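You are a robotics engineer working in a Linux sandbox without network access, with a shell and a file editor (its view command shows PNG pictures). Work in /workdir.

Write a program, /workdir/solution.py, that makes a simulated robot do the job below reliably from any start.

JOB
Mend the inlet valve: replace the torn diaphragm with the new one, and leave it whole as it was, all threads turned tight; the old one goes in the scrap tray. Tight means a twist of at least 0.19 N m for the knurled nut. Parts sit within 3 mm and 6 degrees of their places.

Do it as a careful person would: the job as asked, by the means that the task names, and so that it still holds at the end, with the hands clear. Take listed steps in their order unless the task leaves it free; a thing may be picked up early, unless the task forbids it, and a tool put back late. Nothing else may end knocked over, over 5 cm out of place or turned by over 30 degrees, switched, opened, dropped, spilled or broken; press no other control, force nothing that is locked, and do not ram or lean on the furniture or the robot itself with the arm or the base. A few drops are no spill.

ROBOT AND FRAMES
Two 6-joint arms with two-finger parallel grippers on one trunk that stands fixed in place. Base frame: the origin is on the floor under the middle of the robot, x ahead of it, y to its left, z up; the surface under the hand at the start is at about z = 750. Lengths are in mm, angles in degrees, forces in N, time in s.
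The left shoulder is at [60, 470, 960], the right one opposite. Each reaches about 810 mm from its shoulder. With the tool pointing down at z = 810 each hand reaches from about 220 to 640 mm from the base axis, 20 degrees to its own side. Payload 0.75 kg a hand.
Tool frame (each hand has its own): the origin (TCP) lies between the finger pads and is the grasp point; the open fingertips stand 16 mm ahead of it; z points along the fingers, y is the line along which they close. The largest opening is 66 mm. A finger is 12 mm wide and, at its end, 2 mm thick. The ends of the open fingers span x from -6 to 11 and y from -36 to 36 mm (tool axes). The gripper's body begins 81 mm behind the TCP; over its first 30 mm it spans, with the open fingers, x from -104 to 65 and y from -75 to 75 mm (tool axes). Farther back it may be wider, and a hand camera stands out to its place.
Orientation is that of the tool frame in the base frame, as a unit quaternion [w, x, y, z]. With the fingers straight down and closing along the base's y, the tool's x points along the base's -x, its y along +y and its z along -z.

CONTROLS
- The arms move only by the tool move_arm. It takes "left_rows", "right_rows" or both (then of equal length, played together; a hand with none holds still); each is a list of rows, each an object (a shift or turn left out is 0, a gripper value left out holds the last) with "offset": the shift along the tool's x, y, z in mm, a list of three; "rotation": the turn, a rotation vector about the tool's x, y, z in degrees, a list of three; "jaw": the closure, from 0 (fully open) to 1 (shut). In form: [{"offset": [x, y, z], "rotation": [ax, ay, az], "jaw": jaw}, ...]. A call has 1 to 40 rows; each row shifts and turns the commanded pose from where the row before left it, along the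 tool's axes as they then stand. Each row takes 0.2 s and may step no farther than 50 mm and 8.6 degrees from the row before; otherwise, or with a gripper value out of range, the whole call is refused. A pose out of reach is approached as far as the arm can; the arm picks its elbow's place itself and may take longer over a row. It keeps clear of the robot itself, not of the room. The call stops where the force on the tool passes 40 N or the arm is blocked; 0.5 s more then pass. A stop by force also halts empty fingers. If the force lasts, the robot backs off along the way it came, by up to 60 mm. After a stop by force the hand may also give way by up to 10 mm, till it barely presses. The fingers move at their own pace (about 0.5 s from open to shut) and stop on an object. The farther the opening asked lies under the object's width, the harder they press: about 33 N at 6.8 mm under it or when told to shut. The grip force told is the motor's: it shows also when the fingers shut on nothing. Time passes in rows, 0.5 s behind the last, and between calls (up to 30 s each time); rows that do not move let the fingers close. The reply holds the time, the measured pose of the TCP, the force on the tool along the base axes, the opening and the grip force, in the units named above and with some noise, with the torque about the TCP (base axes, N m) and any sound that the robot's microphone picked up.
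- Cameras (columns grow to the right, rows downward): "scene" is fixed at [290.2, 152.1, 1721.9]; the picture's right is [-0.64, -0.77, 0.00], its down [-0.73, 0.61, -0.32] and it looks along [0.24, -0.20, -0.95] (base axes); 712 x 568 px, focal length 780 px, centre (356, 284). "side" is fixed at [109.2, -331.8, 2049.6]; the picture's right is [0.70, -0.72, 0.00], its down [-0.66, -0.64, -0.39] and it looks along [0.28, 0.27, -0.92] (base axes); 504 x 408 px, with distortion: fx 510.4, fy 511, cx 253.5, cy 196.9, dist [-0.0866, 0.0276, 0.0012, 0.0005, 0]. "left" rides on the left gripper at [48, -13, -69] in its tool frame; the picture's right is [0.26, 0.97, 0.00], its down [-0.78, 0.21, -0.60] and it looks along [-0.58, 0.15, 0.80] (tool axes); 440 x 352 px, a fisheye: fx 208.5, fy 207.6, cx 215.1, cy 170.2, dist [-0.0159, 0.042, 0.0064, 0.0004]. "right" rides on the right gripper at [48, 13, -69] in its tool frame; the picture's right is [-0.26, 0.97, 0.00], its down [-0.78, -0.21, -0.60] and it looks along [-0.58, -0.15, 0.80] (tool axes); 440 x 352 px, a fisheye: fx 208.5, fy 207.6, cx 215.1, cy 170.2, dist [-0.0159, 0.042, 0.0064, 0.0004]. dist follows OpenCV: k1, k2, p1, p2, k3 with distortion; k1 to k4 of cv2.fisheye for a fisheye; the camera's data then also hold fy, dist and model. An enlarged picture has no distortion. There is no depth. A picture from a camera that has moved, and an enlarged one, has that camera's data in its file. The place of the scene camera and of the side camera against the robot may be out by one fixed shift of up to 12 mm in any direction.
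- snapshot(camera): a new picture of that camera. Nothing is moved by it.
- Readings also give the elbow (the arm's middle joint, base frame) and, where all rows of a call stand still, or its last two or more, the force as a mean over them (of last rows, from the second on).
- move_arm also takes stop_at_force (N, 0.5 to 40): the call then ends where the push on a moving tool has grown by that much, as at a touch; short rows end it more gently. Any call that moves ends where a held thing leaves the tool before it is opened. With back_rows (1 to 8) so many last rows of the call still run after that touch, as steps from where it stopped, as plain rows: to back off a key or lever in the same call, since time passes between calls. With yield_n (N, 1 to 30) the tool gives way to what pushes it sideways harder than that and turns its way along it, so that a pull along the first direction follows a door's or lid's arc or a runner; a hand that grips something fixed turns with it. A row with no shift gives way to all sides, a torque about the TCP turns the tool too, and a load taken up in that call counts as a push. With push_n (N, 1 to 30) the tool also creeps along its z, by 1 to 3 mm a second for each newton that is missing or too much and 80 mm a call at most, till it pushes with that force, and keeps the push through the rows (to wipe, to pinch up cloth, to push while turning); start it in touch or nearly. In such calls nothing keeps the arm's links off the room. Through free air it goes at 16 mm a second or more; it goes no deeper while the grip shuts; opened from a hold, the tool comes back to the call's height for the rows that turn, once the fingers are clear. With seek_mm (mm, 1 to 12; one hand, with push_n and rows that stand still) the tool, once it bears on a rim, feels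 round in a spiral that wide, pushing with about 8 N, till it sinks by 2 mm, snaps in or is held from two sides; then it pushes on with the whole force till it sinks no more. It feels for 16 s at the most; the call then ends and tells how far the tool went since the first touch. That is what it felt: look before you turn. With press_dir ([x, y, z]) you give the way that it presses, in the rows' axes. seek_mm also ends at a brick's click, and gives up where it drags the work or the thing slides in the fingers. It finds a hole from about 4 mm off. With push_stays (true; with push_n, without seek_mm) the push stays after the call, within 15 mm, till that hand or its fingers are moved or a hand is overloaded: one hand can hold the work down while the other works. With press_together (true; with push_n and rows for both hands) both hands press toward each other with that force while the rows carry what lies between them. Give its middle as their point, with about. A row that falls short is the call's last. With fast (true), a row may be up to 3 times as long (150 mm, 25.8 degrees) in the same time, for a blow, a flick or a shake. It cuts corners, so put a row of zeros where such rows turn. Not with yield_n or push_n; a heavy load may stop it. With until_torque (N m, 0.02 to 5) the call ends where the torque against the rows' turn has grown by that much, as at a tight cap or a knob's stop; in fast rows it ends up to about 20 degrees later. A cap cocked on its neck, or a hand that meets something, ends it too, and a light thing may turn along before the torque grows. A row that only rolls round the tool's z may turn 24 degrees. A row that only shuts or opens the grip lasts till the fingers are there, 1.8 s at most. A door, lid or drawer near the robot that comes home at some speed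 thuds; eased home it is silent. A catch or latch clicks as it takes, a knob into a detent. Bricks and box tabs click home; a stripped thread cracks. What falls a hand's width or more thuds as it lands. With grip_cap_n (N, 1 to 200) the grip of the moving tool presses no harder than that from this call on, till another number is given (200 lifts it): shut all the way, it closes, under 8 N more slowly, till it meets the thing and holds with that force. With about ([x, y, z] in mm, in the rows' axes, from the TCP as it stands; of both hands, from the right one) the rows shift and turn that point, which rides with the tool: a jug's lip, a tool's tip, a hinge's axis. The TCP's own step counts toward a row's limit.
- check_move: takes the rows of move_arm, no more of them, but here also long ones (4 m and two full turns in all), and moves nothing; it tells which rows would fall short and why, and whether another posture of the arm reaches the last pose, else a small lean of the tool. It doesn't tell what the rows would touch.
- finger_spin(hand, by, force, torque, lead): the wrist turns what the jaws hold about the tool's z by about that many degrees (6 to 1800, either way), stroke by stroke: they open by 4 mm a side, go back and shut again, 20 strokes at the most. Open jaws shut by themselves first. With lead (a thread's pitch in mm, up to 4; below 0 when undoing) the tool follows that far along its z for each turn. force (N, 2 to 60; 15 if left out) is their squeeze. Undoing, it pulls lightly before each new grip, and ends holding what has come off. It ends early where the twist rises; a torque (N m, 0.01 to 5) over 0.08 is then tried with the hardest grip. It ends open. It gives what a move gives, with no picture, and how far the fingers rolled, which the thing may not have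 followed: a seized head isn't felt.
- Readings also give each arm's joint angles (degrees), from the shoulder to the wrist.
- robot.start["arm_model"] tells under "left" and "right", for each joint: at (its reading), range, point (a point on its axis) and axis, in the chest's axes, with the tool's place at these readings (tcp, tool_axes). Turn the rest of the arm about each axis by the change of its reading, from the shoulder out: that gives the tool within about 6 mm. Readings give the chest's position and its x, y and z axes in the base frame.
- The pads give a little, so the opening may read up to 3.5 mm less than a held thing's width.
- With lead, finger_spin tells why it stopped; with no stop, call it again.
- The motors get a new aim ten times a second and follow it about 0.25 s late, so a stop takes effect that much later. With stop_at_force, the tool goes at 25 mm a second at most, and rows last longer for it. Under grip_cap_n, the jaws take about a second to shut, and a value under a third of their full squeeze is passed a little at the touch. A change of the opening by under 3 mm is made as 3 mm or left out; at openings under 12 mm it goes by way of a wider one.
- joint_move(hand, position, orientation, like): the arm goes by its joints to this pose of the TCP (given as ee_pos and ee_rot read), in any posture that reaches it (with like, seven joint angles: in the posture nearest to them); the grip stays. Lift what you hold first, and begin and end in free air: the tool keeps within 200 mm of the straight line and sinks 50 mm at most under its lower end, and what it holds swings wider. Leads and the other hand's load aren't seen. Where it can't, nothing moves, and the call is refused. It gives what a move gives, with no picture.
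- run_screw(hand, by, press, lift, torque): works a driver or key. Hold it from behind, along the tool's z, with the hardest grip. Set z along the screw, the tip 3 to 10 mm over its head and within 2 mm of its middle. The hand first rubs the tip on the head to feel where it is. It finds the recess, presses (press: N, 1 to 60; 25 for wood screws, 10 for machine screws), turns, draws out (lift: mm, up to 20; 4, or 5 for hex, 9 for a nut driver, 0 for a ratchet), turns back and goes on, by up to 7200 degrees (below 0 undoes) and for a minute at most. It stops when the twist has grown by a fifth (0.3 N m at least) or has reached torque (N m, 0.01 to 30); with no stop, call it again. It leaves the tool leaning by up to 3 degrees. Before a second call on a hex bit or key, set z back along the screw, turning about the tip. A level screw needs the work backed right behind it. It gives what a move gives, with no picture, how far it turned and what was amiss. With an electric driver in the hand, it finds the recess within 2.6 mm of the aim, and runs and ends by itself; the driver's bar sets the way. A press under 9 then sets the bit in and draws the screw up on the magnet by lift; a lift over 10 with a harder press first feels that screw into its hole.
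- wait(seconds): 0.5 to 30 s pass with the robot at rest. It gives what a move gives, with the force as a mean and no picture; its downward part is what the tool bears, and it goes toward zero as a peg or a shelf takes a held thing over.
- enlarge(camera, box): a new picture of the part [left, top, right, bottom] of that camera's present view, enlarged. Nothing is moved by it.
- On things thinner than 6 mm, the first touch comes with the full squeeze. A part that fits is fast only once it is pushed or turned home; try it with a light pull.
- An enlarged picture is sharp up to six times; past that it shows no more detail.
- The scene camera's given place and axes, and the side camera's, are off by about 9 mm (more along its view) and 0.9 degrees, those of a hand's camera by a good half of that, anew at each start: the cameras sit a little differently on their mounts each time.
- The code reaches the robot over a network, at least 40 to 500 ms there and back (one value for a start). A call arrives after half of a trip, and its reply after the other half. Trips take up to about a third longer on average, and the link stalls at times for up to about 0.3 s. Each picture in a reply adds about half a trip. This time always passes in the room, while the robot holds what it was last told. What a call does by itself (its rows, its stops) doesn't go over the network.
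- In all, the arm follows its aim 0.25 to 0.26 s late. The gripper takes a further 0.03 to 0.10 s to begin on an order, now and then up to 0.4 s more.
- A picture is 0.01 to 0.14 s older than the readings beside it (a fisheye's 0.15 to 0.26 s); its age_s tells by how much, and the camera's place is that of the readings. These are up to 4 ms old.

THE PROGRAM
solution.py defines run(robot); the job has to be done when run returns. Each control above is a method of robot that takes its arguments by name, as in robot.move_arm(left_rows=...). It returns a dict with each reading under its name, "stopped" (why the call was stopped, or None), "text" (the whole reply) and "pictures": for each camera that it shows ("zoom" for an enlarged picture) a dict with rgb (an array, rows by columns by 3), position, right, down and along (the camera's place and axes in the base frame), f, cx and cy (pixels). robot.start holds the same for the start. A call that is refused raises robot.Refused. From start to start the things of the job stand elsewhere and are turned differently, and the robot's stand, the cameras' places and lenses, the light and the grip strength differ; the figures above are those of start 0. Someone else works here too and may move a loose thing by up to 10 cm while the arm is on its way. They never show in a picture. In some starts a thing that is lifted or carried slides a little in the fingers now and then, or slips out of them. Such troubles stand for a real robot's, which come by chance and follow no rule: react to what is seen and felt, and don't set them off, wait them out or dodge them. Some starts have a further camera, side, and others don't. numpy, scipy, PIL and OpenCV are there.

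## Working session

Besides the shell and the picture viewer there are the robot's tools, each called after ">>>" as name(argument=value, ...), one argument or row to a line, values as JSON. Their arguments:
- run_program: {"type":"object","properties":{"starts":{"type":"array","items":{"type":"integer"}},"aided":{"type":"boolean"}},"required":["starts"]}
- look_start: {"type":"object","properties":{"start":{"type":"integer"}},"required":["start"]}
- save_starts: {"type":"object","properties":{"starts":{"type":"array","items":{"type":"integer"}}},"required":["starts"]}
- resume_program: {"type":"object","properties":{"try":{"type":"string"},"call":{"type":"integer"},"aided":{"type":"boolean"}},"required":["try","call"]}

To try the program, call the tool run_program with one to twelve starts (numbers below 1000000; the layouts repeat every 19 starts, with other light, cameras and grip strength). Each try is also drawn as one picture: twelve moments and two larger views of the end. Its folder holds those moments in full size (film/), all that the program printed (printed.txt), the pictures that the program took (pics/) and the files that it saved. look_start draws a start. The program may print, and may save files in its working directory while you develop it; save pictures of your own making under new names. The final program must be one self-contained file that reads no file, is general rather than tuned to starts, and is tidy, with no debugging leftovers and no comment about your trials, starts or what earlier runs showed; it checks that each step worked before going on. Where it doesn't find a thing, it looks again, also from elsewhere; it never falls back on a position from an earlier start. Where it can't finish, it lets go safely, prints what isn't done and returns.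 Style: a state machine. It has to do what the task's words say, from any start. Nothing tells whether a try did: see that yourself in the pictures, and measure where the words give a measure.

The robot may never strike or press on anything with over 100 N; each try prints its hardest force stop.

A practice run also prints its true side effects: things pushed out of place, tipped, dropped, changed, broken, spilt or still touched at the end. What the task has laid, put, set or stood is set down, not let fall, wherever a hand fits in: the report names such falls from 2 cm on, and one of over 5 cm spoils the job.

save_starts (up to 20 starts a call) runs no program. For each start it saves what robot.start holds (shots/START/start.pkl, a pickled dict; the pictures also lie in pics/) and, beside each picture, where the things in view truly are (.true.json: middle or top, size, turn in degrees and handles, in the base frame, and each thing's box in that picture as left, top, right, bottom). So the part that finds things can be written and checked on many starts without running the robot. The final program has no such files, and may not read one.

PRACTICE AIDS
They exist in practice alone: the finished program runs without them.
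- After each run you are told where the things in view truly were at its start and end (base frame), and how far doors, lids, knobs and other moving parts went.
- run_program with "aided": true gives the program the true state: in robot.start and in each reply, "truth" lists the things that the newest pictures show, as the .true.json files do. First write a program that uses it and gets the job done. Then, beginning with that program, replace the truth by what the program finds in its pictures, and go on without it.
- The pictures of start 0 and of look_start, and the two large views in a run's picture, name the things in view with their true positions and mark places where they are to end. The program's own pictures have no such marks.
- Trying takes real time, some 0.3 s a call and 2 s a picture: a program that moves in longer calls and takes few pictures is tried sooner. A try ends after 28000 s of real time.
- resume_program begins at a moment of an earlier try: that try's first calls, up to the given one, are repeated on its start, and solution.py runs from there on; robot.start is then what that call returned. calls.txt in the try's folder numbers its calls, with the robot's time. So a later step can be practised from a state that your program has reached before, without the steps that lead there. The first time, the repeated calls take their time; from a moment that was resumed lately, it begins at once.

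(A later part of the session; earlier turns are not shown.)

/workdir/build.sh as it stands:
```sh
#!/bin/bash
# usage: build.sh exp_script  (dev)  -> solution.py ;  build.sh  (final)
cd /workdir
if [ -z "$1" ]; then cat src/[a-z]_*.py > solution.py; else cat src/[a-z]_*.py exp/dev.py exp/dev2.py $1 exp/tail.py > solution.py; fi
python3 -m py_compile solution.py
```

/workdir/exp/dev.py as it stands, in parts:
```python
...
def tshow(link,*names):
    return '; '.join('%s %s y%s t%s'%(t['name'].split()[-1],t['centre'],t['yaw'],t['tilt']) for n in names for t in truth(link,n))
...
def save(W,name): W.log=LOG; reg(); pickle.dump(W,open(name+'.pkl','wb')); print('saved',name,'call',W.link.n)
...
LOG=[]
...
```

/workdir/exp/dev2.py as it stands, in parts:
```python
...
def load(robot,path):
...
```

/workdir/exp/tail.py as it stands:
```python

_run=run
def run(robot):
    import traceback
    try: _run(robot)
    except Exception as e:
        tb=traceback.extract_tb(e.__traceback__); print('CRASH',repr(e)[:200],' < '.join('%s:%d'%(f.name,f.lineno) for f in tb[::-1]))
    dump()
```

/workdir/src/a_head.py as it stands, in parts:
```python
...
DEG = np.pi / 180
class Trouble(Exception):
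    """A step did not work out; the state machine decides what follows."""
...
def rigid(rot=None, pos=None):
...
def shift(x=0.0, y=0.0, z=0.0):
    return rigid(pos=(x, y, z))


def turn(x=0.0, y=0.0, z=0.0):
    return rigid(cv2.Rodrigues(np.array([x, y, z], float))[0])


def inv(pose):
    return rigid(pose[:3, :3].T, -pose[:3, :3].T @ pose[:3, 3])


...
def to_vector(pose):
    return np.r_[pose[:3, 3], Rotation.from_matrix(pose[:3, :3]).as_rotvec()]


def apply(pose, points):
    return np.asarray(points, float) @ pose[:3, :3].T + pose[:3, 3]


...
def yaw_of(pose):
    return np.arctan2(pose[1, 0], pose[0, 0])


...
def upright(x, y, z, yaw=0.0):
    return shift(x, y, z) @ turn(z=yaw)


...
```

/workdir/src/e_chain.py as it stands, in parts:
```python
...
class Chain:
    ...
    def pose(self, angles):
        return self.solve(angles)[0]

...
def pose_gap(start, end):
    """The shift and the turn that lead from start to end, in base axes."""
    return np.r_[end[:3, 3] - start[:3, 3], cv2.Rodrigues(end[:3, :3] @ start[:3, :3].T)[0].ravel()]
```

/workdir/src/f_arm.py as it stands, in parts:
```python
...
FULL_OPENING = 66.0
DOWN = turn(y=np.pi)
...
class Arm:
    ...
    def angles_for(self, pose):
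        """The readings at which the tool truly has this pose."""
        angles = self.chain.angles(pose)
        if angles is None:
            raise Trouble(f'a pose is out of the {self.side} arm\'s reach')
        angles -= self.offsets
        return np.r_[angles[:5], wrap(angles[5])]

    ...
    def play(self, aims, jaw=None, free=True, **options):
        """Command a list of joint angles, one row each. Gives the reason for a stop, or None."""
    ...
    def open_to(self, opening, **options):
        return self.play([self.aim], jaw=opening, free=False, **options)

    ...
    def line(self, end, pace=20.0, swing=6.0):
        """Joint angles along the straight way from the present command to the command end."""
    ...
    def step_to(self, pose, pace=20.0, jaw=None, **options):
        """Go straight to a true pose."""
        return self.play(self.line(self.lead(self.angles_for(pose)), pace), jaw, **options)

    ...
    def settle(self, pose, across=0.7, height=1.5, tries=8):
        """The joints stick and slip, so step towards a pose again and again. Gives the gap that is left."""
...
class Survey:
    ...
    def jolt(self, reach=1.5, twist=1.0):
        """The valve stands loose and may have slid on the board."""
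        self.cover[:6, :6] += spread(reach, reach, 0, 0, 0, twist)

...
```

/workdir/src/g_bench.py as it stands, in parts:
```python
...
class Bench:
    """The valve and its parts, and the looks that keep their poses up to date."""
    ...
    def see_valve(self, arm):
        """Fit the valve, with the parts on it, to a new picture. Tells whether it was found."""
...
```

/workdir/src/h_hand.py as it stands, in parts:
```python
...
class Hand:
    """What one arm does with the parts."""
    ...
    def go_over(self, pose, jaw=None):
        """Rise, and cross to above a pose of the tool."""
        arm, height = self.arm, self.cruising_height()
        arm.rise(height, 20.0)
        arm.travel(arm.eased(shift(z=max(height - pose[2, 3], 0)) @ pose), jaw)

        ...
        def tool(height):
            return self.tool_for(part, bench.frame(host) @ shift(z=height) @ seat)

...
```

```bash
cd /workdir
cat >> src/h_hand.py <<'E'

    def drag(self, target):
        """Slide the valve over the board to a pose, holding it low by its nearer end."""
        arm, bench, survey = self.arm, self.bench, self.survey
        end = np.sign(apply(inv(survey.valve), arm.chain.shoulder)[0])
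        grasp = upright(40 * end, 0, 43, np.pi * (end > 0)) @ turn(y=-15 * DEG) @ DOWN
        self.go_over(survey.valve @ grasp @ shift(z=-100), FULL_OPENING)
        for back in (95, 60, 26):
            arm.settle(survey.valve @ grasp @ shift(z=-back), 1.5, 3.0, 3)
            if not bench.see_valve(arm):
                raise Trouble('the valve is not where it was')
        if np.linalg.norm(arm.settle(survey.valve @ grasp, 1.5, 2.5, 4)) > 5:
            raise Trouble('the hand does not get down to the valve')
        arm.open_to(0, grip_cap_n=200)
        grip = inv(survey.valve) @ arm.tool
        for _ in range(60):
            gap = pose_gap(arm.tool, target @ grip)
            if abs(arm.opening - 55) > 4 or (np.hypot(*gap[:2]) < 2.5 and abs(gap[5]) < 2 * DEG):
                break
            gap[:2] *= min(1.0, 7 / np.hypot(*gap[:2]))
            gap[5] = np.clip(gap[5], -1.5 * DEG, 1.5 * DEG)
            goal = arm.angles_for(rigid(turn(*gap[3:])[:3, :3] @ arm.tool[:3, :3], arm.tool[:3, 3] + gap[:3]))
            if arm.play(arm.line(arm.aim + 0.8 * (goal - arm.angles), 5.0, 2.0), free=False):
                break
        arm.play(arm.line(arm.angles + arm.sag, 8.0, 2.0), free=False)
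        slid = inv(survey.valve) @ arm.tool @ inv(grip)
        survey.valve = survey.valve @ upright(*slid[:2, 3], 0, yaw_of(slid))
        survey.jolt(3.0, 3.0)
        arm.open_to(FULL_OPENING)
        arm.step_to(arm.tool @ shift(z=-30), 8.0)
        arm.step_to(arm.tool @ shift(z=-65))
        if not bench.see_valve(arm):
            raise Trouble('the valve is not where it was slid to')
E
cat > exp/e12.py <<'E'

def run(robot):
    W=load(robot,'/workdir/runs/007_start4/cal.pkl'); L,R=W.arms['left'],W.arms['right']
    B=W.bench=Bench(W.survey); H=W.hand=Hand(R,B); B.board=upright(456,-36,759,-100*DEG)
    try:
        V=W.survey.valve.copy()
        for T in(shift(-50,-20)@V,V):
            n=len(LOG); H.drag(T); print(to_vector(inv(T)@W.survey.valve)/U,tshow(W.link,'inlet valve body'),len(LOG)-n)
            for l in LOG[n:][14:-3:3]: print('  ',R.chain.pose(l[3]+R.offsets)[:3,3].round(),((l[4]-l[3])/DEG).round(1),l[5].round())
    finally:
        save(W,'end')
E
./build.sh exp/e12.py; python3 exp/mock.py | tail -1
```

```text
mock 4 t 40
```

>>> resume_program(
  try="007_start4",
  call=47,
  aided=true,
)

```text
start 4: the program ran to its end; ended at 127 s after 57 calls; force stops 1, the hardest at 40 N; side effects: none; picture: runs/036_start4/film.png
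truly, at the start (base frame, mm): inlet valve body middle [428.0, -96.0, 816.0], turned -89.0 degrees; new diaphragm middle [411.0, -233.0, 770.0], turned -100.0 degrees; valve bonnet middle [428.0, -96.0, 832.0], turned -89.0 degrees; spacer ring middle [428.0, -96.0, 819.0], turned -89.0 degrees; solenoid coil middle [416.0, -96.0, 839.0], turned -89.0 degrees; yoke plate middle [428.0, -96.0, 857.0], turned -89.0 degrees; coil plug middle [393.0, -97.0, 842.0], turned -89.0 degrees; knurled nut middle [427.0, -58.0, 869.0], turned -89.0 degrees; knurled nut middle [429.0, -134.0, 869.0], turned -89.0 degrees; inlet scrap top [435.0, 186.0, 763.0], turned -100.0 degrees; scrap tray middle [435.0, 186.0, 770.0], turned -100.0 degrees; inlet valve parts board middle [456.0, -36.0, 754.0], turned -100.0 degrees
truly, at the end (base frame, mm): inlet valve body middle [378.0, -119.0, 816.0], turned -87.0 degrees; new diaphragm middle [409.0, -233.0, 770.0], turned -100.0 degrees; valve bonnet middle [378.0, -119.0, 832.0], turned -87.0 degrees; spacer ring middle [378.0, -119.0, 819.0], turned -87.0 degrees; solenoid coil middle [366.0, -120.0, 839.0], turned -87.0 degrees; yoke plate middle [378.0, -119.0, 857.0], turned -87.0 degrees; coil plug middle [343.0, -121.0, 842.0], turned -87.0 degrees; knurled nut middle [376.0, -81.0, 869.0], turned -87.0 degrees; knurled nut middle [380.0, -157.0, 869.0], turned -87.0 degrees; inlet scrap top [434.0, 186.0, 763.0], turned -100.0 degrees; inlet valve parts board middle [455.0, -36.0, 754.0], turned -100.0 degrees; scrap tray middle [434.0, 186.0, 770.0], turned -100.0 degrees; teal napkin middle [619.0, -506.0, 769.0], its own corners [[691.0, -514.0, 752.0], [665.0, -587.0, 751.0], [624.0, -536.0, 799.0], [642.0, -422.0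, 751.0]], 26% lying open; green shorts middle [702.0, 478.0, 781.0], its own corners (two of the hem, then the upper outer ends) [[743.0, 525.0, 751.0], [636.0, 505.0, 751.0], [624.0, 494.0, 784.0], [699.0, 584.0, 752.0]], the middle of its top edge [622.0, 444.0, 807.0], 22% lying open
[ 3.56 -2.76  0.13  0.07  0.01 -0.09] body [376.0, -119.0, 816.0] y-89.0 t0 33
   [ 397. -155.  803.] [ 1.8 -1.3  1.5 -0.4  1.  -1.4] [23. 15. -1.]
   [ 385. -161.  803.] [ 2.5 -1.2  1.4 -0.2  1.  -2.9] [23. 14.  0.]
   [ 379. -162.  803.] [ 3.7 -1.   1.3  0.5  1.3 -3.8] [23.  7.  0.]
   [ 374. -162.  803.] [ 4.4 -0.6  0.8  0.7  0.5  0.3] [20.  1.  3.]
   [ 373. -161.  803.] [ 4.6 -0.1 -0.1  1.6  0.4  1.8] [  6. -12.   5.]
   [ 373. -162.  803.] [ 0.1 -0.8 -0.4  0.3 -0.1  0.1] [-6. -5. -4.]
STOP stopped in row 2 (right hand): the force on the tool passed its limit at 40 N (the reading
[ 23.58 -51.73   0.09   0.09  -0.     1.02] body [378.0, -119.0, 816.0] y-87.0 t0 14
saved end call 104
```

```bash
cd /workdir && ls -la src exp && wc -l src/*.py
```

```text
exp:
total 132
drwxr-xr-x 2 agent agent 4096 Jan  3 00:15 .
drwxr-xr-x 9 agent agent 4096 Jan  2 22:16 ..
-rw-r--r-- 1 agent agent 9108 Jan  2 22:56 dev.py
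-rw-r--r-- 1 agent agent 2375 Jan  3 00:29 dev2.py
-rw-r--r-- 1 agent agent  363 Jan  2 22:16 e1.py
-rw-r--r-- 1 agent agent 1011 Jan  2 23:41 e10.py
-rw-r--r-- 1 agent agent  983 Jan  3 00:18 e11.py
-rw-r--r-- 1 agent agent  564 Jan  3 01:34 e12.py
-rw-r--r-- 1 agent agent  976 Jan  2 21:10 e2.py
-rw-r--r-- 1 agent agent 1128 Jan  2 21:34 e3.py
-rw-r--r-- 1 agent agent 1067 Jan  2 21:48 e4.py
-rw-r--r-- 1 agent agent 1175 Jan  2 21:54 e5.py
-rw-r--r-- 1 agent agent 1581 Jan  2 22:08 e6.py
-rw-r--r-- 1 agent agent  611 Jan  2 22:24 e7.py
-rw-r--r-- 1 agent agent 1126 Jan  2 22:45 e8.py
-rw-r--r-- 1 agent agent 1469 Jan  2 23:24 e9.py
-rw-r--r-- 1 agent agent 2836 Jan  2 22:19 ff.py
-rw-r--r-- 1 agent agent 1448 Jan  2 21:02 fi.py
-rw-r--r-- 1 agent agent 1458 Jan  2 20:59 fr.py
-rw-r--r-- 1 agent agent  387 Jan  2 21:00 fr2.py
-rw-r--r-- 1 agent agent 2591 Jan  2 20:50 g1.py
-rw-r--r-- 1 agent agent 2723 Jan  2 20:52 g2.py
-rw-r--r-- 1 agent agent 1110 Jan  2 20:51 g3.py
-rw-r--r-- 1 agent agent 1861 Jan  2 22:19 g4.py
-rw-r--r-- 1 agent agent 1376 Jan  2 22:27 g5.py
-rw-r--r-- 1 agent agent 2743 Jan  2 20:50 geo.py
-rw-r--r-- 1 agent agent 2584 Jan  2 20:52 kin.py
-rw-r--r-- 1 agent agent 1639 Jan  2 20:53 kin2.py
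-rw-r--r-- 1 agent agent 2675 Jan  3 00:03 mock.py
-rw-r--r-- 1 agent agent 3346 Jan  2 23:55 off.py
-rw-r--r-- 1 agent agent  241 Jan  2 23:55 tail.py

src:
total 80
drwxr-xr-x 2 agent agent  4096 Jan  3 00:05 .
drwxr-xr-x 9 agent agent  4096 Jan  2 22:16 ..
-rw-r--r-- 1 agent agent  1938 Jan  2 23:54 a_head.py
-rw-r--r-- 1 agent agent  4427 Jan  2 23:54 b_solid.py
-rw-r--r-- 1 agent agent  2358 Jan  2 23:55 c_models.py
-rw-r--r-- 1 agent agent 10406 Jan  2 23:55 d_vision.py
-rw-r--r-- 1 agent agent  2567 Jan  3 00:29 e_chain.py
-rw-r--r-- 1 agent agent 17467 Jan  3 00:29 f_arm.py
-rw-r--r-- 1 agent agent  6188 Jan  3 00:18 g_bench.py
-rw-r--r-- 1 agent agent  9631 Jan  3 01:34 h_hand.py
   77 src/a_head.py
   90 src/b_solid.py
   49 src/c_models.py
  196 src/d_vision.py
   58 src/e_chain.py
  357 src/f_arm.py
  114 src/g_bench.py
  198 src/h_hand.py
 1139 total
```

```bash
cd /workdir && cat src/a_head.py src/b_solid.py src/c_models.py
```

```text
"""Mend the inlet valve: strip it, swap the diaphragm, build it up again and tighten the nuts.

The arms are soft and their readings are off by millimetres and degrees, so every grasp and every
fit is steered by the hand's camera: small 3-D models of the parts are fitted to the edges in its
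pictures. Lengths are in mm; angles are in radians unless a name or a call says degrees.
"""
import copy

import cv2
import numpy as np
from scipy.spatial.transform import Rotation

DEG = np.pi / 180


class Trouble(Exception):
    """A step did not work out; the state machine decides what follows."""


# ---------------------------------------------------------------- poses (4 x 4 matrices)

def rigid(rot=None, pos=None):
    pose = np.eye(4)
    if rot is not None:
        pose[:3, :3] = rot
    if pos is not None:
        pose[:3, 3] = pos
    return pose


def shift(x=0.0, y=0.0, z=0.0):
    return rigid(pos=(x, y, z))


def turn(x=0.0, y=0.0, z=0.0):
    return rigid(cv2.Rodrigues(np.array([x, y, z], float))[0])


def inv(pose):
    return rigid(pose[:3, :3].T, -pose[:3, :3].T @ pose[:3, 3])


def from_vector(vec):
    return shift(*vec[:3]) @ turn(*vec[3:])


def to_vector(pose):
    return np.r_[pose[:3, 3], Rotation.from_matrix(pose[:3, :3]).as_rotvec()]


def apply(pose, points):
    return np.asarray(points, float) @ pose[:3, :3].T + pose[:3, 3]


def unit(vec):
    return vec / np.maximum(np.linalg.norm(vec, axis=-1, keepdims=True), 1e-12)


def wrap(angle, period=2 * np.pi):
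    return (angle + period / 2) % period - period / 2


def yaw_of(pose):
    return np.arctan2(pose[1, 0], pose[0, 0])


def lean_of(pose):
    return np.arccos(np.clip(pose[2, 2], -1, 1))


def upright(x, y, z, yaw=0.0):
    return shift(x, y, z) @ turn(z=yaw)


def spread(*sigmas):
    """Covariance of a pose from three shifts (mm) and three turns (degrees)."""
    return np.diag(np.square(np.r_[sigmas[:3], np.radians(sigmas[3:])]))


# ---------------------------------------------------------------- convex solids

class Solid:
    """A convex body through rings of equally many corners, made of one stuff."""

    def __init__(self, stuff, rings, at=None, fit=True, creases=False):
        rings = np.array(rings, float)
        if at is not None:
            rings = apply(at, rings)
        self.stuff, self.fit, self.creases = stuff, fit, creases
        levels, n = rings.shape[:2]
        self.corners = rings.reshape(-1, 3)
        self.middle = self.corners.mean(0)
        self.radius = np.linalg.norm(self.corners - self.middle, axis=1).max()
        after = np.roll(rings, -1, axis=1)
        sides = np.cross(after[1:] - rings[:-1], rings[1:] - after[:-1]).reshape(-1, 3)
        ends = [np.cross(rings[k], after[k]).sum(0) for k in (0, -1)]
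        normals = unit(np.vstack([sides, ends]))
        anchors = np.vstack([rings[:-1].reshape(-1, 3), rings[0, :1], rings[-1, :1]])
        normals *= np.sign(np.sum(normals * (anchors - self.middle), axis=1))[:, None]
        self.normals, self.offsets = normals, np.sum(normals * anchors, axis=1)
        index = np.arange(levels * n).reshape(levels, n)
        side = index[:-1]
        below = np.vstack([np.full(n, side.size), side])
        above = np.vstack([side, np.full(n, side.size + 1)])
        self.edges = np.vstack([np.c_[index.ravel(), np.roll(index, -1, 1).ravel()],
                                np.c_[index[:-1].ravel(), index[1:].ravel()]])
        self.faces = np.vstack([np.c_[below.ravel(), above.ravel()],
                                np.c_[side.ravel(), np.roll(side, 1, 1).ravel()]])
        self.sharp = np.sum(normals[self.faces[:, 0]] * normals[self.faces[:, 1]], axis=1) < 0.5

    def moved(self, pose):
        other = copy.copy(self)
        other.corners, other.middle = apply(pose, self.corners), apply(pose, self.middle)
        other.normals = self.normals @ pose[:3, :3].T
        other.offsets = self.offsets + other.normals @ pose[:3, 3]
        return other

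    def outline(self, eye):
        """The edges that bound the body as seen from eye, and its creases if they are of use."""
        front = (self.normals @ eye > self.offsets)[self.faces]
        shown = front[:, 0] != front[:, 1]
        if self.creases:
            shown |= front.all(1) & self.sharp
        return self.edges[shown]

    def hit(self, eye, rays):
        """How far along each unit ray the body is met; infinite where it is missed."""
        far = np.full(len(rays), np.inf)
        to_middle = self.middle - eye
        near = np.flatnonzero(to_middle @ to_middle - (rays @ to_middle) ** 2 < self.radius ** 2)
        if near.size:
            slope = rays[near] @ self.normals.T
            reach = (self.offsets - self.normals @ eye) / np.where(np.abs(slope) < 1e-9, 1e-9, slope)
            enter = np.where(slope < 0, reach, -np.inf).max(1)
            leave = np.where(slope >= 0, reach, np.inf).min(1)
            far[near] = np.where((enter < leave) & (enter > 0), enter, np.inf)
        return far


def round_body(stuff, profile, sides=32, **options):
    """A body of revolution about z from (radius, height) pairs."""
    angle = np.arange(sides) * 2 * np.pi / sides
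    return Solid(stuff, [np.c_[r * np.cos(angle), r * np.sin(angle), np.full(sides, z)]
                         for r, z in profile], **options)


def cylinder(stuff, radius, low, high, **options):
    return round_body(stuff, [(radius, low), (radius, high)], **options)


def disc(stuff, radius, height, **options):
    """A round mark or hole in a level face."""
    return cylinder(stuff, radius, height, height + 0.02, **options)


def block(stuff, length, width, low, high, corner=0.5, bevel=0.0, **options):
    """A box with rounded upright corners and bevelled top and bottom rims."""
    angle = (np.arange(4)[:, None] * 90 + np.linspace(0, 90, 5)).ravel() * DEG
    signs = np.repeat([[1, 1], [-1, 1], [-1, -1], [1, -1]], 5, axis=0)
    centres = signs * [length / 2 - corner, width / 2 - corner]
    levels = [(bevel, low), (0, low + bevel), (0, high - bevel), (bevel, high)] if bevel else [(0, low), (0, high)]
    return Solid(stuff, [np.c_[centres + max(corner - cut, 0.05) * np.c_[np.cos(angle), np.sin(angle)],
                               np.full(20, z)] for cut, z in levels], **options)


def corners_of(solids):
    return np.vstack([solid.corners for solid in solids])


# ---------------------------------------------------------------- the things and the gripper
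# A part's origin is the middle of its foot. The valve's x runs along its studs to the hose barb,
# and the coil's socket stands out on the side of -y.

STUD = 38.0
STUD_TOP = 114.0
ALONG_X = shift(z=25) @ turn(y=90 * DEG)

BODY = [
    block('green', 150.3, 96.1, 0, 13, 2.5, 3.3),
    block('white', 96.4, 56.5, 33, 40.8, 2.8),
    block('white', 96, 56, 13, 33, 2.8, fit=False),
    cylinder('white', 8, 48, 76, at=ALONG_X, fit=False),
    cylinder('brass', 13, -60, -48, at=ALONG_X, fit=False),
    cylinder('brass', 6, -72, -60, at=ALONG_X, fit=False),
] + [round_body('steel', [(3, 42), (3, STUD_TOP - 1.2), (2, STUD_TOP)], at=shift(x), sides=16, fit=False)
     for x in (-STUD, STUD)]
RECESS = [disc('brown', 19.55, 40.8)]
PLUNGER = [cylinder('steel', 6, 0, 26.5), cylinder('copper', 5.85, 26.5, 38.5)]
BONNET = [
    block('black', 96.1, 50.1, 0, 7, 4.2),
    cylinder('brass', 19, 14, 23, fit=False),
    cylinder('black', 10, 7, 62, fit=False),
]
COIL = [
    cylinder('red', 20.55, 0, 29.5),
    block('red', 22, 34.1, 0.4, 11.5, at=shift(y=-27.05)),
    block('white', 20, 13, 11.5, 30.65, 1.2, 0.3, at=shift(y=-35.1)),
    disc('brass', 2, 30.65, at=shift(-4.5, -35.1), sides=16),
    disc('brass', 2, 30.65, at=shift(4.5, -35.1), sides=16),
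]
YOKE = [block('steel', 99.9, 30, 0, 7.8, 5, 0.3), disc('black', 11.45, 7.8)]
NUT = [round_body('brass', [(11.9, 0), (12.38, 0.45), (12.38, 12.8), (11.9, 13.25)])]
BOARD = [block('wood', 620, 230, -9, 0, fit=False)]
TABLE = [block('table', 700, 1400, -20, 0, fit=False, at=shift(x=550))]


def diaphragm_solids(stuff):
    return [cylinder(stuff, 19, 0.5, 4), cylinder(stuff, 9, 4, 21.6, creases=True), disc('black', 6.5, 21.6)]


def finger_solids(opening, fit=False):
    """Both fingers in the tool's frame. Each level: z, the far and the near x, and the faces' offsets."""
    levels = [(16.4, -2.05, 7.95, 0, 1.0, 1.5), (-43.6, -22.7, 18.1, 5.7, 21, 33)]
    return [Solid('finger', [[(far, side * (opening / 2 + inner), z), (near, side * (opening / 2 + inner), z),
                              (near, side * (opening / 2 + near_back), z), (far, side * (opening / 2 + far_back), z)]
                             for z, far, near, inner, far_back, near_back in levels], fit=fit) for side in (-1, 1)]
```

```bash
cd /workdir && cat src/d_vision.py src/e_chain.py
```

```text
# ---------------------------------------------------------------- fitting models to pictures

def log_colour(rgb):
    """Brightness, red against green and yellow against blue, all as logarithms."""
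    return np.log(np.asarray(rgb, np.float32) + 10) @ np.float32([[1 / 3, 1, 0.5], [1 / 3, -1, 0.5], [1 / 3, 0, -1]])


# Each stuff's usual colour, and how far its brightness and its two hues stray.
STUFFS = {
    'wood': ((160, 115, 70), (0.25, 0.06, 0.10)),
    'table': ((160, 148, 128), (0.30, 0.06, 0.10)),
    'green': ((55, 72, 52), (0.25, 0.07, 0.10)),
    'white': ((200, 185, 162), (0.35, 0.06, 0.10)),
    'black': ((40, 34, 30), (0.45, 0.12, 0.14)),
    'red': ((140, 30, 24), (0.35, 0.20, 0.15)),
    'blue': ((25, 55, 115), (0.40, 0.22, 0.35)),
    'brown': ((95, 62, 40), (0.35, 0.10, 0.14)),
    'copper': ((170, 85, 40), (0.55, 0.18, 0.25)),
    'brass': ((150, 100, 30), (0.55, 0.14, 0.30)),
    'steel': ((160, 140, 125), (0.70, 0.20, 0.22)),
    'finger': ((22, 19, 16), (0.45, 0.15, 0.20)),
    'any': ((110, 95, 80), (1.00, 0.40, 0.45)),
}
STUFF_NAMES = list(STUFFS)
STUFF_MEAN = log_colour([colour for colour, _ in STUFFS.values()])
STUFF_VAR = np.square([stray for _, stray in STUFFS.values()])


class View:
    """A pinhole picture. A scene for it is a list of (solids, pose in the camera's frame)."""

    def __init__(self, picture):
        self.rgb = cv2.GaussianBlur(picture['rgb'].astype(np.float32), (0, 0), 0.6)
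        self.f = picture['f']
        self.centre = np.array([picture['cx'], picture['cy']]) - 0.5
        self.size = np.array(self.rgb.shape[1::-1])

    def project(self, points):
        return self.f * points[:, :2] / np.maximum(points[:, 2:], 1.0) + self.centre

    def rays(self, pixels):
        return unit(np.c_[(pixels - self.centre) / self.f, np.ones(len(pixels))])

    def inside(self, pixels, margin=0):
        return np.all((pixels >= margin) & (pixels <= self.size - 1 - margin), axis=-1)

    def colours(self, pixels):
        pixels = np.float32(pixels)
        return cv2.remap(self.rgb, pixels[..., 0], pixels[..., 1], cv2.INTER_LINEAR, borderMode=cv2.BORDER_REPLICATE)

    def cast(self, scene, pixels):
        """For each pixel: the distance to what the scene shows there, its stuff and its entry in the scene."""
        rays = self.rays(pixels)
        far = np.full(len(rays), np.inf)
        stuff = np.full(len(rays), STUFF_NAMES.index('any'))
        entry = np.full(len(rays), -1)
        for number, (solids, pose) in enumerate(scene):
            eye, local = inv(pose)[:3, 3], rays @ pose[:3, :3]
            for solid in solids:
                reach = solid.hit(eye, local)
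                nearer = reach < far
                far[nearer], stuff[nearer], entry[nearer] = reach[nearer], STUFF_NAMES.index(solid.stuff), number
        return far, stuff, entry


class Edges:
    """Points on a model's visible edges, with the change of colour that is to be expected across each."""

    def __init__(self, view, solids, pose, others, spacing=4.0, guard=3.0):
        eye = inv(pose)[:3, 3]
        points, normals, origin = [np.zeros((0, 3))], [np.zeros((0, 2))], [np.zeros((0, 4))]
        for number, solid in enumerate(solids):
            edges = solid.outline(eye)
            if not solid.fit or not len(edges):
                continue
            seen = apply(pose, solid.corners)
            edges = edges[(seen[edges, 2] > 10).all(1)]
            pixels = view.project(seen)
            step = pixels[edges[:, 1]] - pixels[edges[:, 0]]
            length = np.linalg.norm(step, axis=1)
            ends = np.cumsum(length)
            marks = np.arange(spacing / 2, length.sum(), spacing)
            which = np.searchsorted(ends, marks)
            part = 1 - (ends[which] - marks) / length[which]
            first, second = solid.corners[edges[which, 0]], solid.corners[edges[which, 1]]
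            points.append(first + part[:, None] * (second - first))
            normals.append(unit(step[which])[:, ::-1] * [1, -1])
            origin.append(np.c_[np.full(len(which), number), edges[which], part])
        points, normals, origin = np.vstack(points), np.vstack(normals), np.vstack(origin)
        seen = apply(pose, points)
        pixels = view.project(seen)
        keep = view.inside(pixels, 3)
        points, normals, origin, seen, pixels = (a[keep] for a in (points, normals, origin, seen, pixels))
        probes = np.vstack([pixels + side * normals for side in (-guard, -1.0, 1.0, guard)])
        far, stuff, _ = (a.reshape(4, -1) for a in view.cast([(solids, pose)] + others, probes))
        depth = np.linalg.norm(seen, axis=1)
        slack = 1.5 + 4 * depth / view.f
        keep = (far[1:3] > depth - slack).all(0) & (stuff[0] == stuff[1]) & (stuff[2] == stuff[3])
        keep &= (stuff[1] != stuff[2]) | np.array([s.creases for s in solids])[origin[:, 0].astype(int)]
        self.points, self.normals, self.origin = points[keep], normals[keep], origin[keep]
        before, after = stuff[1, keep], stuff[2, keep]
        self.sides = np.c_[before, after]
        self.change = (STUFF_MEAN[after] - STUFF_MEAN[before]) * [0.85, 0.65, 0.62]
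        self.stray = STUFF_VAR[after] + STUFF_VAR[before] + np.square(self.change * [0.15, 0.3, 0.3])

    def scan(self, view, pixels, reach, pitch=0.5):
        """Look across each edge. Gives the offsets, the contrast and how well each place matches."""
        lag = int(round(2 / pitch))
        offsets = np.arange(-int(reach / pitch) - lag, int(reach / pitch) + lag + 1) * pitch
        line = pixels[:, None] + offsets[None, :, None] * self.normals[:, None]
        along = 1.2 * self.normals[:, None, ::-1] * [1, -1]
        rgb = (view.colours(line - along) + view.colours(line) + view.colours(line + along)) / 3
        tone = log_colour(rgb)
        change = tone[:, 2 * lag:] - tone[:, :-2 * lag]
        size = np.sum(np.square(change / np.float32([0.22, 0.10, 0.16])), axis=2)
        odd = np.sum(np.square(change - self.change[:, None]) / self.stray[:, None], axis=2)
        match = size / (1 + size) / (1 + odd / 6) ** 3 * view.inside(line[:, lag:-lag], 2)
        contrast = np.linalg.norm(rgb[:, lag + 1:1 - lag] - rgb[:, lag - 1:-lag - 1], axis=2)
        return offsets[lag:-lag], contrast, match


class Fit:
    """A model's pose in the camera's frame, its information matrix and the share of its edges that were found."""

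    def __init__(self, pose, info=None, share=0.0, count=0):
        self.pose, self.share, self.count = pose, share, count
        self.info = np.zeros((6, 6)) if info is None else info


def edge_slopes(view, edges, pose):
    """Pixels of the edge points, and how they move across their edges with the model's own six motions."""
    seen = apply(pose, edges.points)
    pixels = view.project(seen)
    across = np.c_[edges.normals, -np.sum(edges.normals * seen[:, :2], axis=1) / seen[:, 2]] * view.f / seen[:, 2:]
    across = across @ pose[:3, :3]
    return pixels, np.c_[across, np.cross(edges.points, across)]


def coarse_pose(view, solids, guess, prior, others):
    """The best of many poses drawn round the guess, narrowed down in a few rounds."""
    edges = Edges(view, solids, guess, others, spacing=7.0)
    if len(edges.points) < 8:
        return guess
    pixels, slopes = edge_slopes(view, edges, guess)
    sway = np.sqrt(np.einsum('ij,jk,ik->i', slopes, prior, slopes))
    reach = float(np.clip(3 * np.percentile(sway, 80), 6, 90))
    offsets, _, match = edges.scan(view, pixels, reach, pitch=1.0)
    match = np.float32(np.pad(match - match.mean(1, keepdims=True), ((0, 0), (1, 1))))
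    rng, rows = np.random.default_rng(0), np.arange(len(pixels))
    root = np.linalg.cholesky(prior)
    draws = np.vstack([np.zeros(6), 1.2 * rng.standard_normal((2500, 6))])
    for blur in (reach / 8, reach / 16, reach / 32, reach / 64):
        soft = cv2.GaussianBlur(match, (0, 1), max(blur, 0.8))
        soft /= max(float(np.percentile(soft.max(1), 75)), 1e-3)
        moved = np.rint(draws @ root.T @ slopes.T - offsets[0] + 1).astype(int)
        score = soft[rows, np.clip(moved, 0, soft.shape[1] - 1)].mean(1) - 0.004 * np.sum(draws ** 2, axis=1)
        best = draws[np.argsort(-score)[:25]]
        gain = root.T @ slopes.T @ slopes @ root / len(rows) / max(blur, 1.0) ** 2
        jitter = np.linalg.cholesky(np.linalg.inv(2 * gain + 4 * np.eye(6)))
        draws = np.vstack([best, np.repeat(best, 60, axis=0) + rng.standard_normal((1500, 6)) @ jitter.T])
    return guess @ from_vector(root @ best[0])


def edge_offsets(view, edges, pixels, width):
    """For each edge point the offset to the likeliest edge in the picture, and that edge's worth."""
    offsets, contrast, match = edges.scan(view, pixels, 2.5 * width + 1)
    peak = (contrast[:, 1:-1] >= contrast[:, :-2]) & (contrast[:, 1:-1] > contrast[:, 2:])
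    strength = contrast[:, 1:-1] / (contrast.max(1, keepdims=True) + 1e-6)
    worth = peak * match[:, 1:-1] * np.sqrt(strength)
    best = np.argmax(worth * np.exp(-0.5 * (offsets[1:-1] / width) ** 2), axis=1)
    rows = np.arange(len(best))
    low, top, high = (contrast[rows, best + k] for k in range(3))
    return offsets[best + 1] + 0.25 * (high - low) / np.maximum(2 * top - low - high, 1e-3), worth[rows, best]


def fit_model(view, solids, guess, prior, others=()):
    """Fit a model to the picture, from a guess whose covariance in the model's own axes is prior."""
    others = list(others)
    pose = coarse_pose(view, solids, guess, prior, others)
    firmness = np.linalg.inv(prior)
    for width in (4.0, 2.5, 1.6):
        edges = Edges(view, solids, pose, others)
        if len(edges.points) < 8:
            return Fit(pose)
        noise = np.hypot(0.5, 0.12 * view.f / np.linalg.norm(pose[:3, 3]))
        for _ in range(3):
            pixels, slopes = edge_slopes(view, edges, pose)
            offset, worth = edge_offsets(view, edges, pixels, width * noise / 0.6)
            weight = np.minimum(worth / 0.4, 1) / (1 + (offset / (0.8 * width * noise)) ** 2) ** 2 / (3 * noise) ** 2
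            info = slopes.T @ (weight[:, None] * slopes)
            pull = slopes.T @ (weight * offset) - firmness @ to_vector(inv(guess) @ pose)
            pose = pose @ from_vector(np.linalg.solve(info + firmness, pull))
    found = (worth > 0.12) & (np.abs(offset) < 2.2 * noise)
    return Fit(pose, info, found.mean(), int(found.sum()))


# ---------------------------------------------------------------- one arm's kinematics

JOINTS = [0, 1, 3, 4, 5, 6]


class Chain:
    """The arm as its motors read it."""

    def __init__(self, model, chest):
        self.zero = np.radians(np.array(model['at'])[JOINTS])
        self.range = np.radians(np.array(model['range'])[JOINTS])
        self.points = apply(chest, np.array(model['point'])[JOINTS])
        self.axes = unit(np.array(model['axis'])[JOINTS] @ chest[:3, :3].T)
        self.tool = chest @ rigid(Rotation.from_matrix(np.transpose(model['tool_axes'])).as_matrix(), model['tcp'])
        self.shoulder = self.points[1]
        self.roll_way = np.sign(self.axes[5] @ self.tool[:3, 2])

    def solve(self, angles):
        """The tool's pose, its Jacobian in base axes, and the elbow's place."""
        pose, points, axes = np.eye(4), [], []
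        for point, axis, angle in zip(self.points, self.axes, angles - self.zero):
            points.append(pose[:3, :3] @ point + pose[:3, 3])
            axes.append(pose[:3, :3] @ axis)
            rot = cv2.Rodrigues(axis * angle)[0]
            pose = pose @ rigid(rot, point - rot @ point)
        pose = pose @ self.tool
        return pose, np.hstack([np.cross(axes, pose[:3, 3] - points), axes]).T, points[2]

    def pose(self, angles):
        return self.solve(angles)[0]

    def rough(self, pose):
        """Joint angles of the usual posture that come near to a pose."""
        x, y = pose[:2, 3] - self.shoulder[:2]
        angles = np.r_[np.arctan2(y, x) * np.sign(self.axes[0, 2]), np.radians([20, 80, 0, 80, 0])]
        now, slopes, _ = self.solve(angles)
        angles[5] = wrap(yaw_of(pose) - yaw_of(now)) * np.sign(slopes[5, 5])
        return angles

    def angles(self, pose, near=None):
        """The joint angles for a pose, sought from near; None where there are none."""
        angles = self.rough(pose) if near is None else np.array(near, float)
        for _ in range(40):
            now, slopes, _ = self.solve(angles)
            miss = pose_gap(now, pose)
            if np.abs(miss * [1, 1, 1, 300, 300, 300]).max() < 0.01:
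                return angles
            step = np.linalg.solve(slopes + 1e-9 * np.eye(6), miss)
            angles += step * min(1.0, 0.3 / np.abs(step).max())
            angles[2] = max(angles[2], 13 * DEG)
        return None


def pose_gap(start, end):
    """The shift and the turn that lead from start to end, in base axes."""
    return np.r_[end[:3, 3] - start[:3, 3], cv2.Rodrigues(end[:3, :3] @ start[:3, :3].T)[0].ravel()]
```

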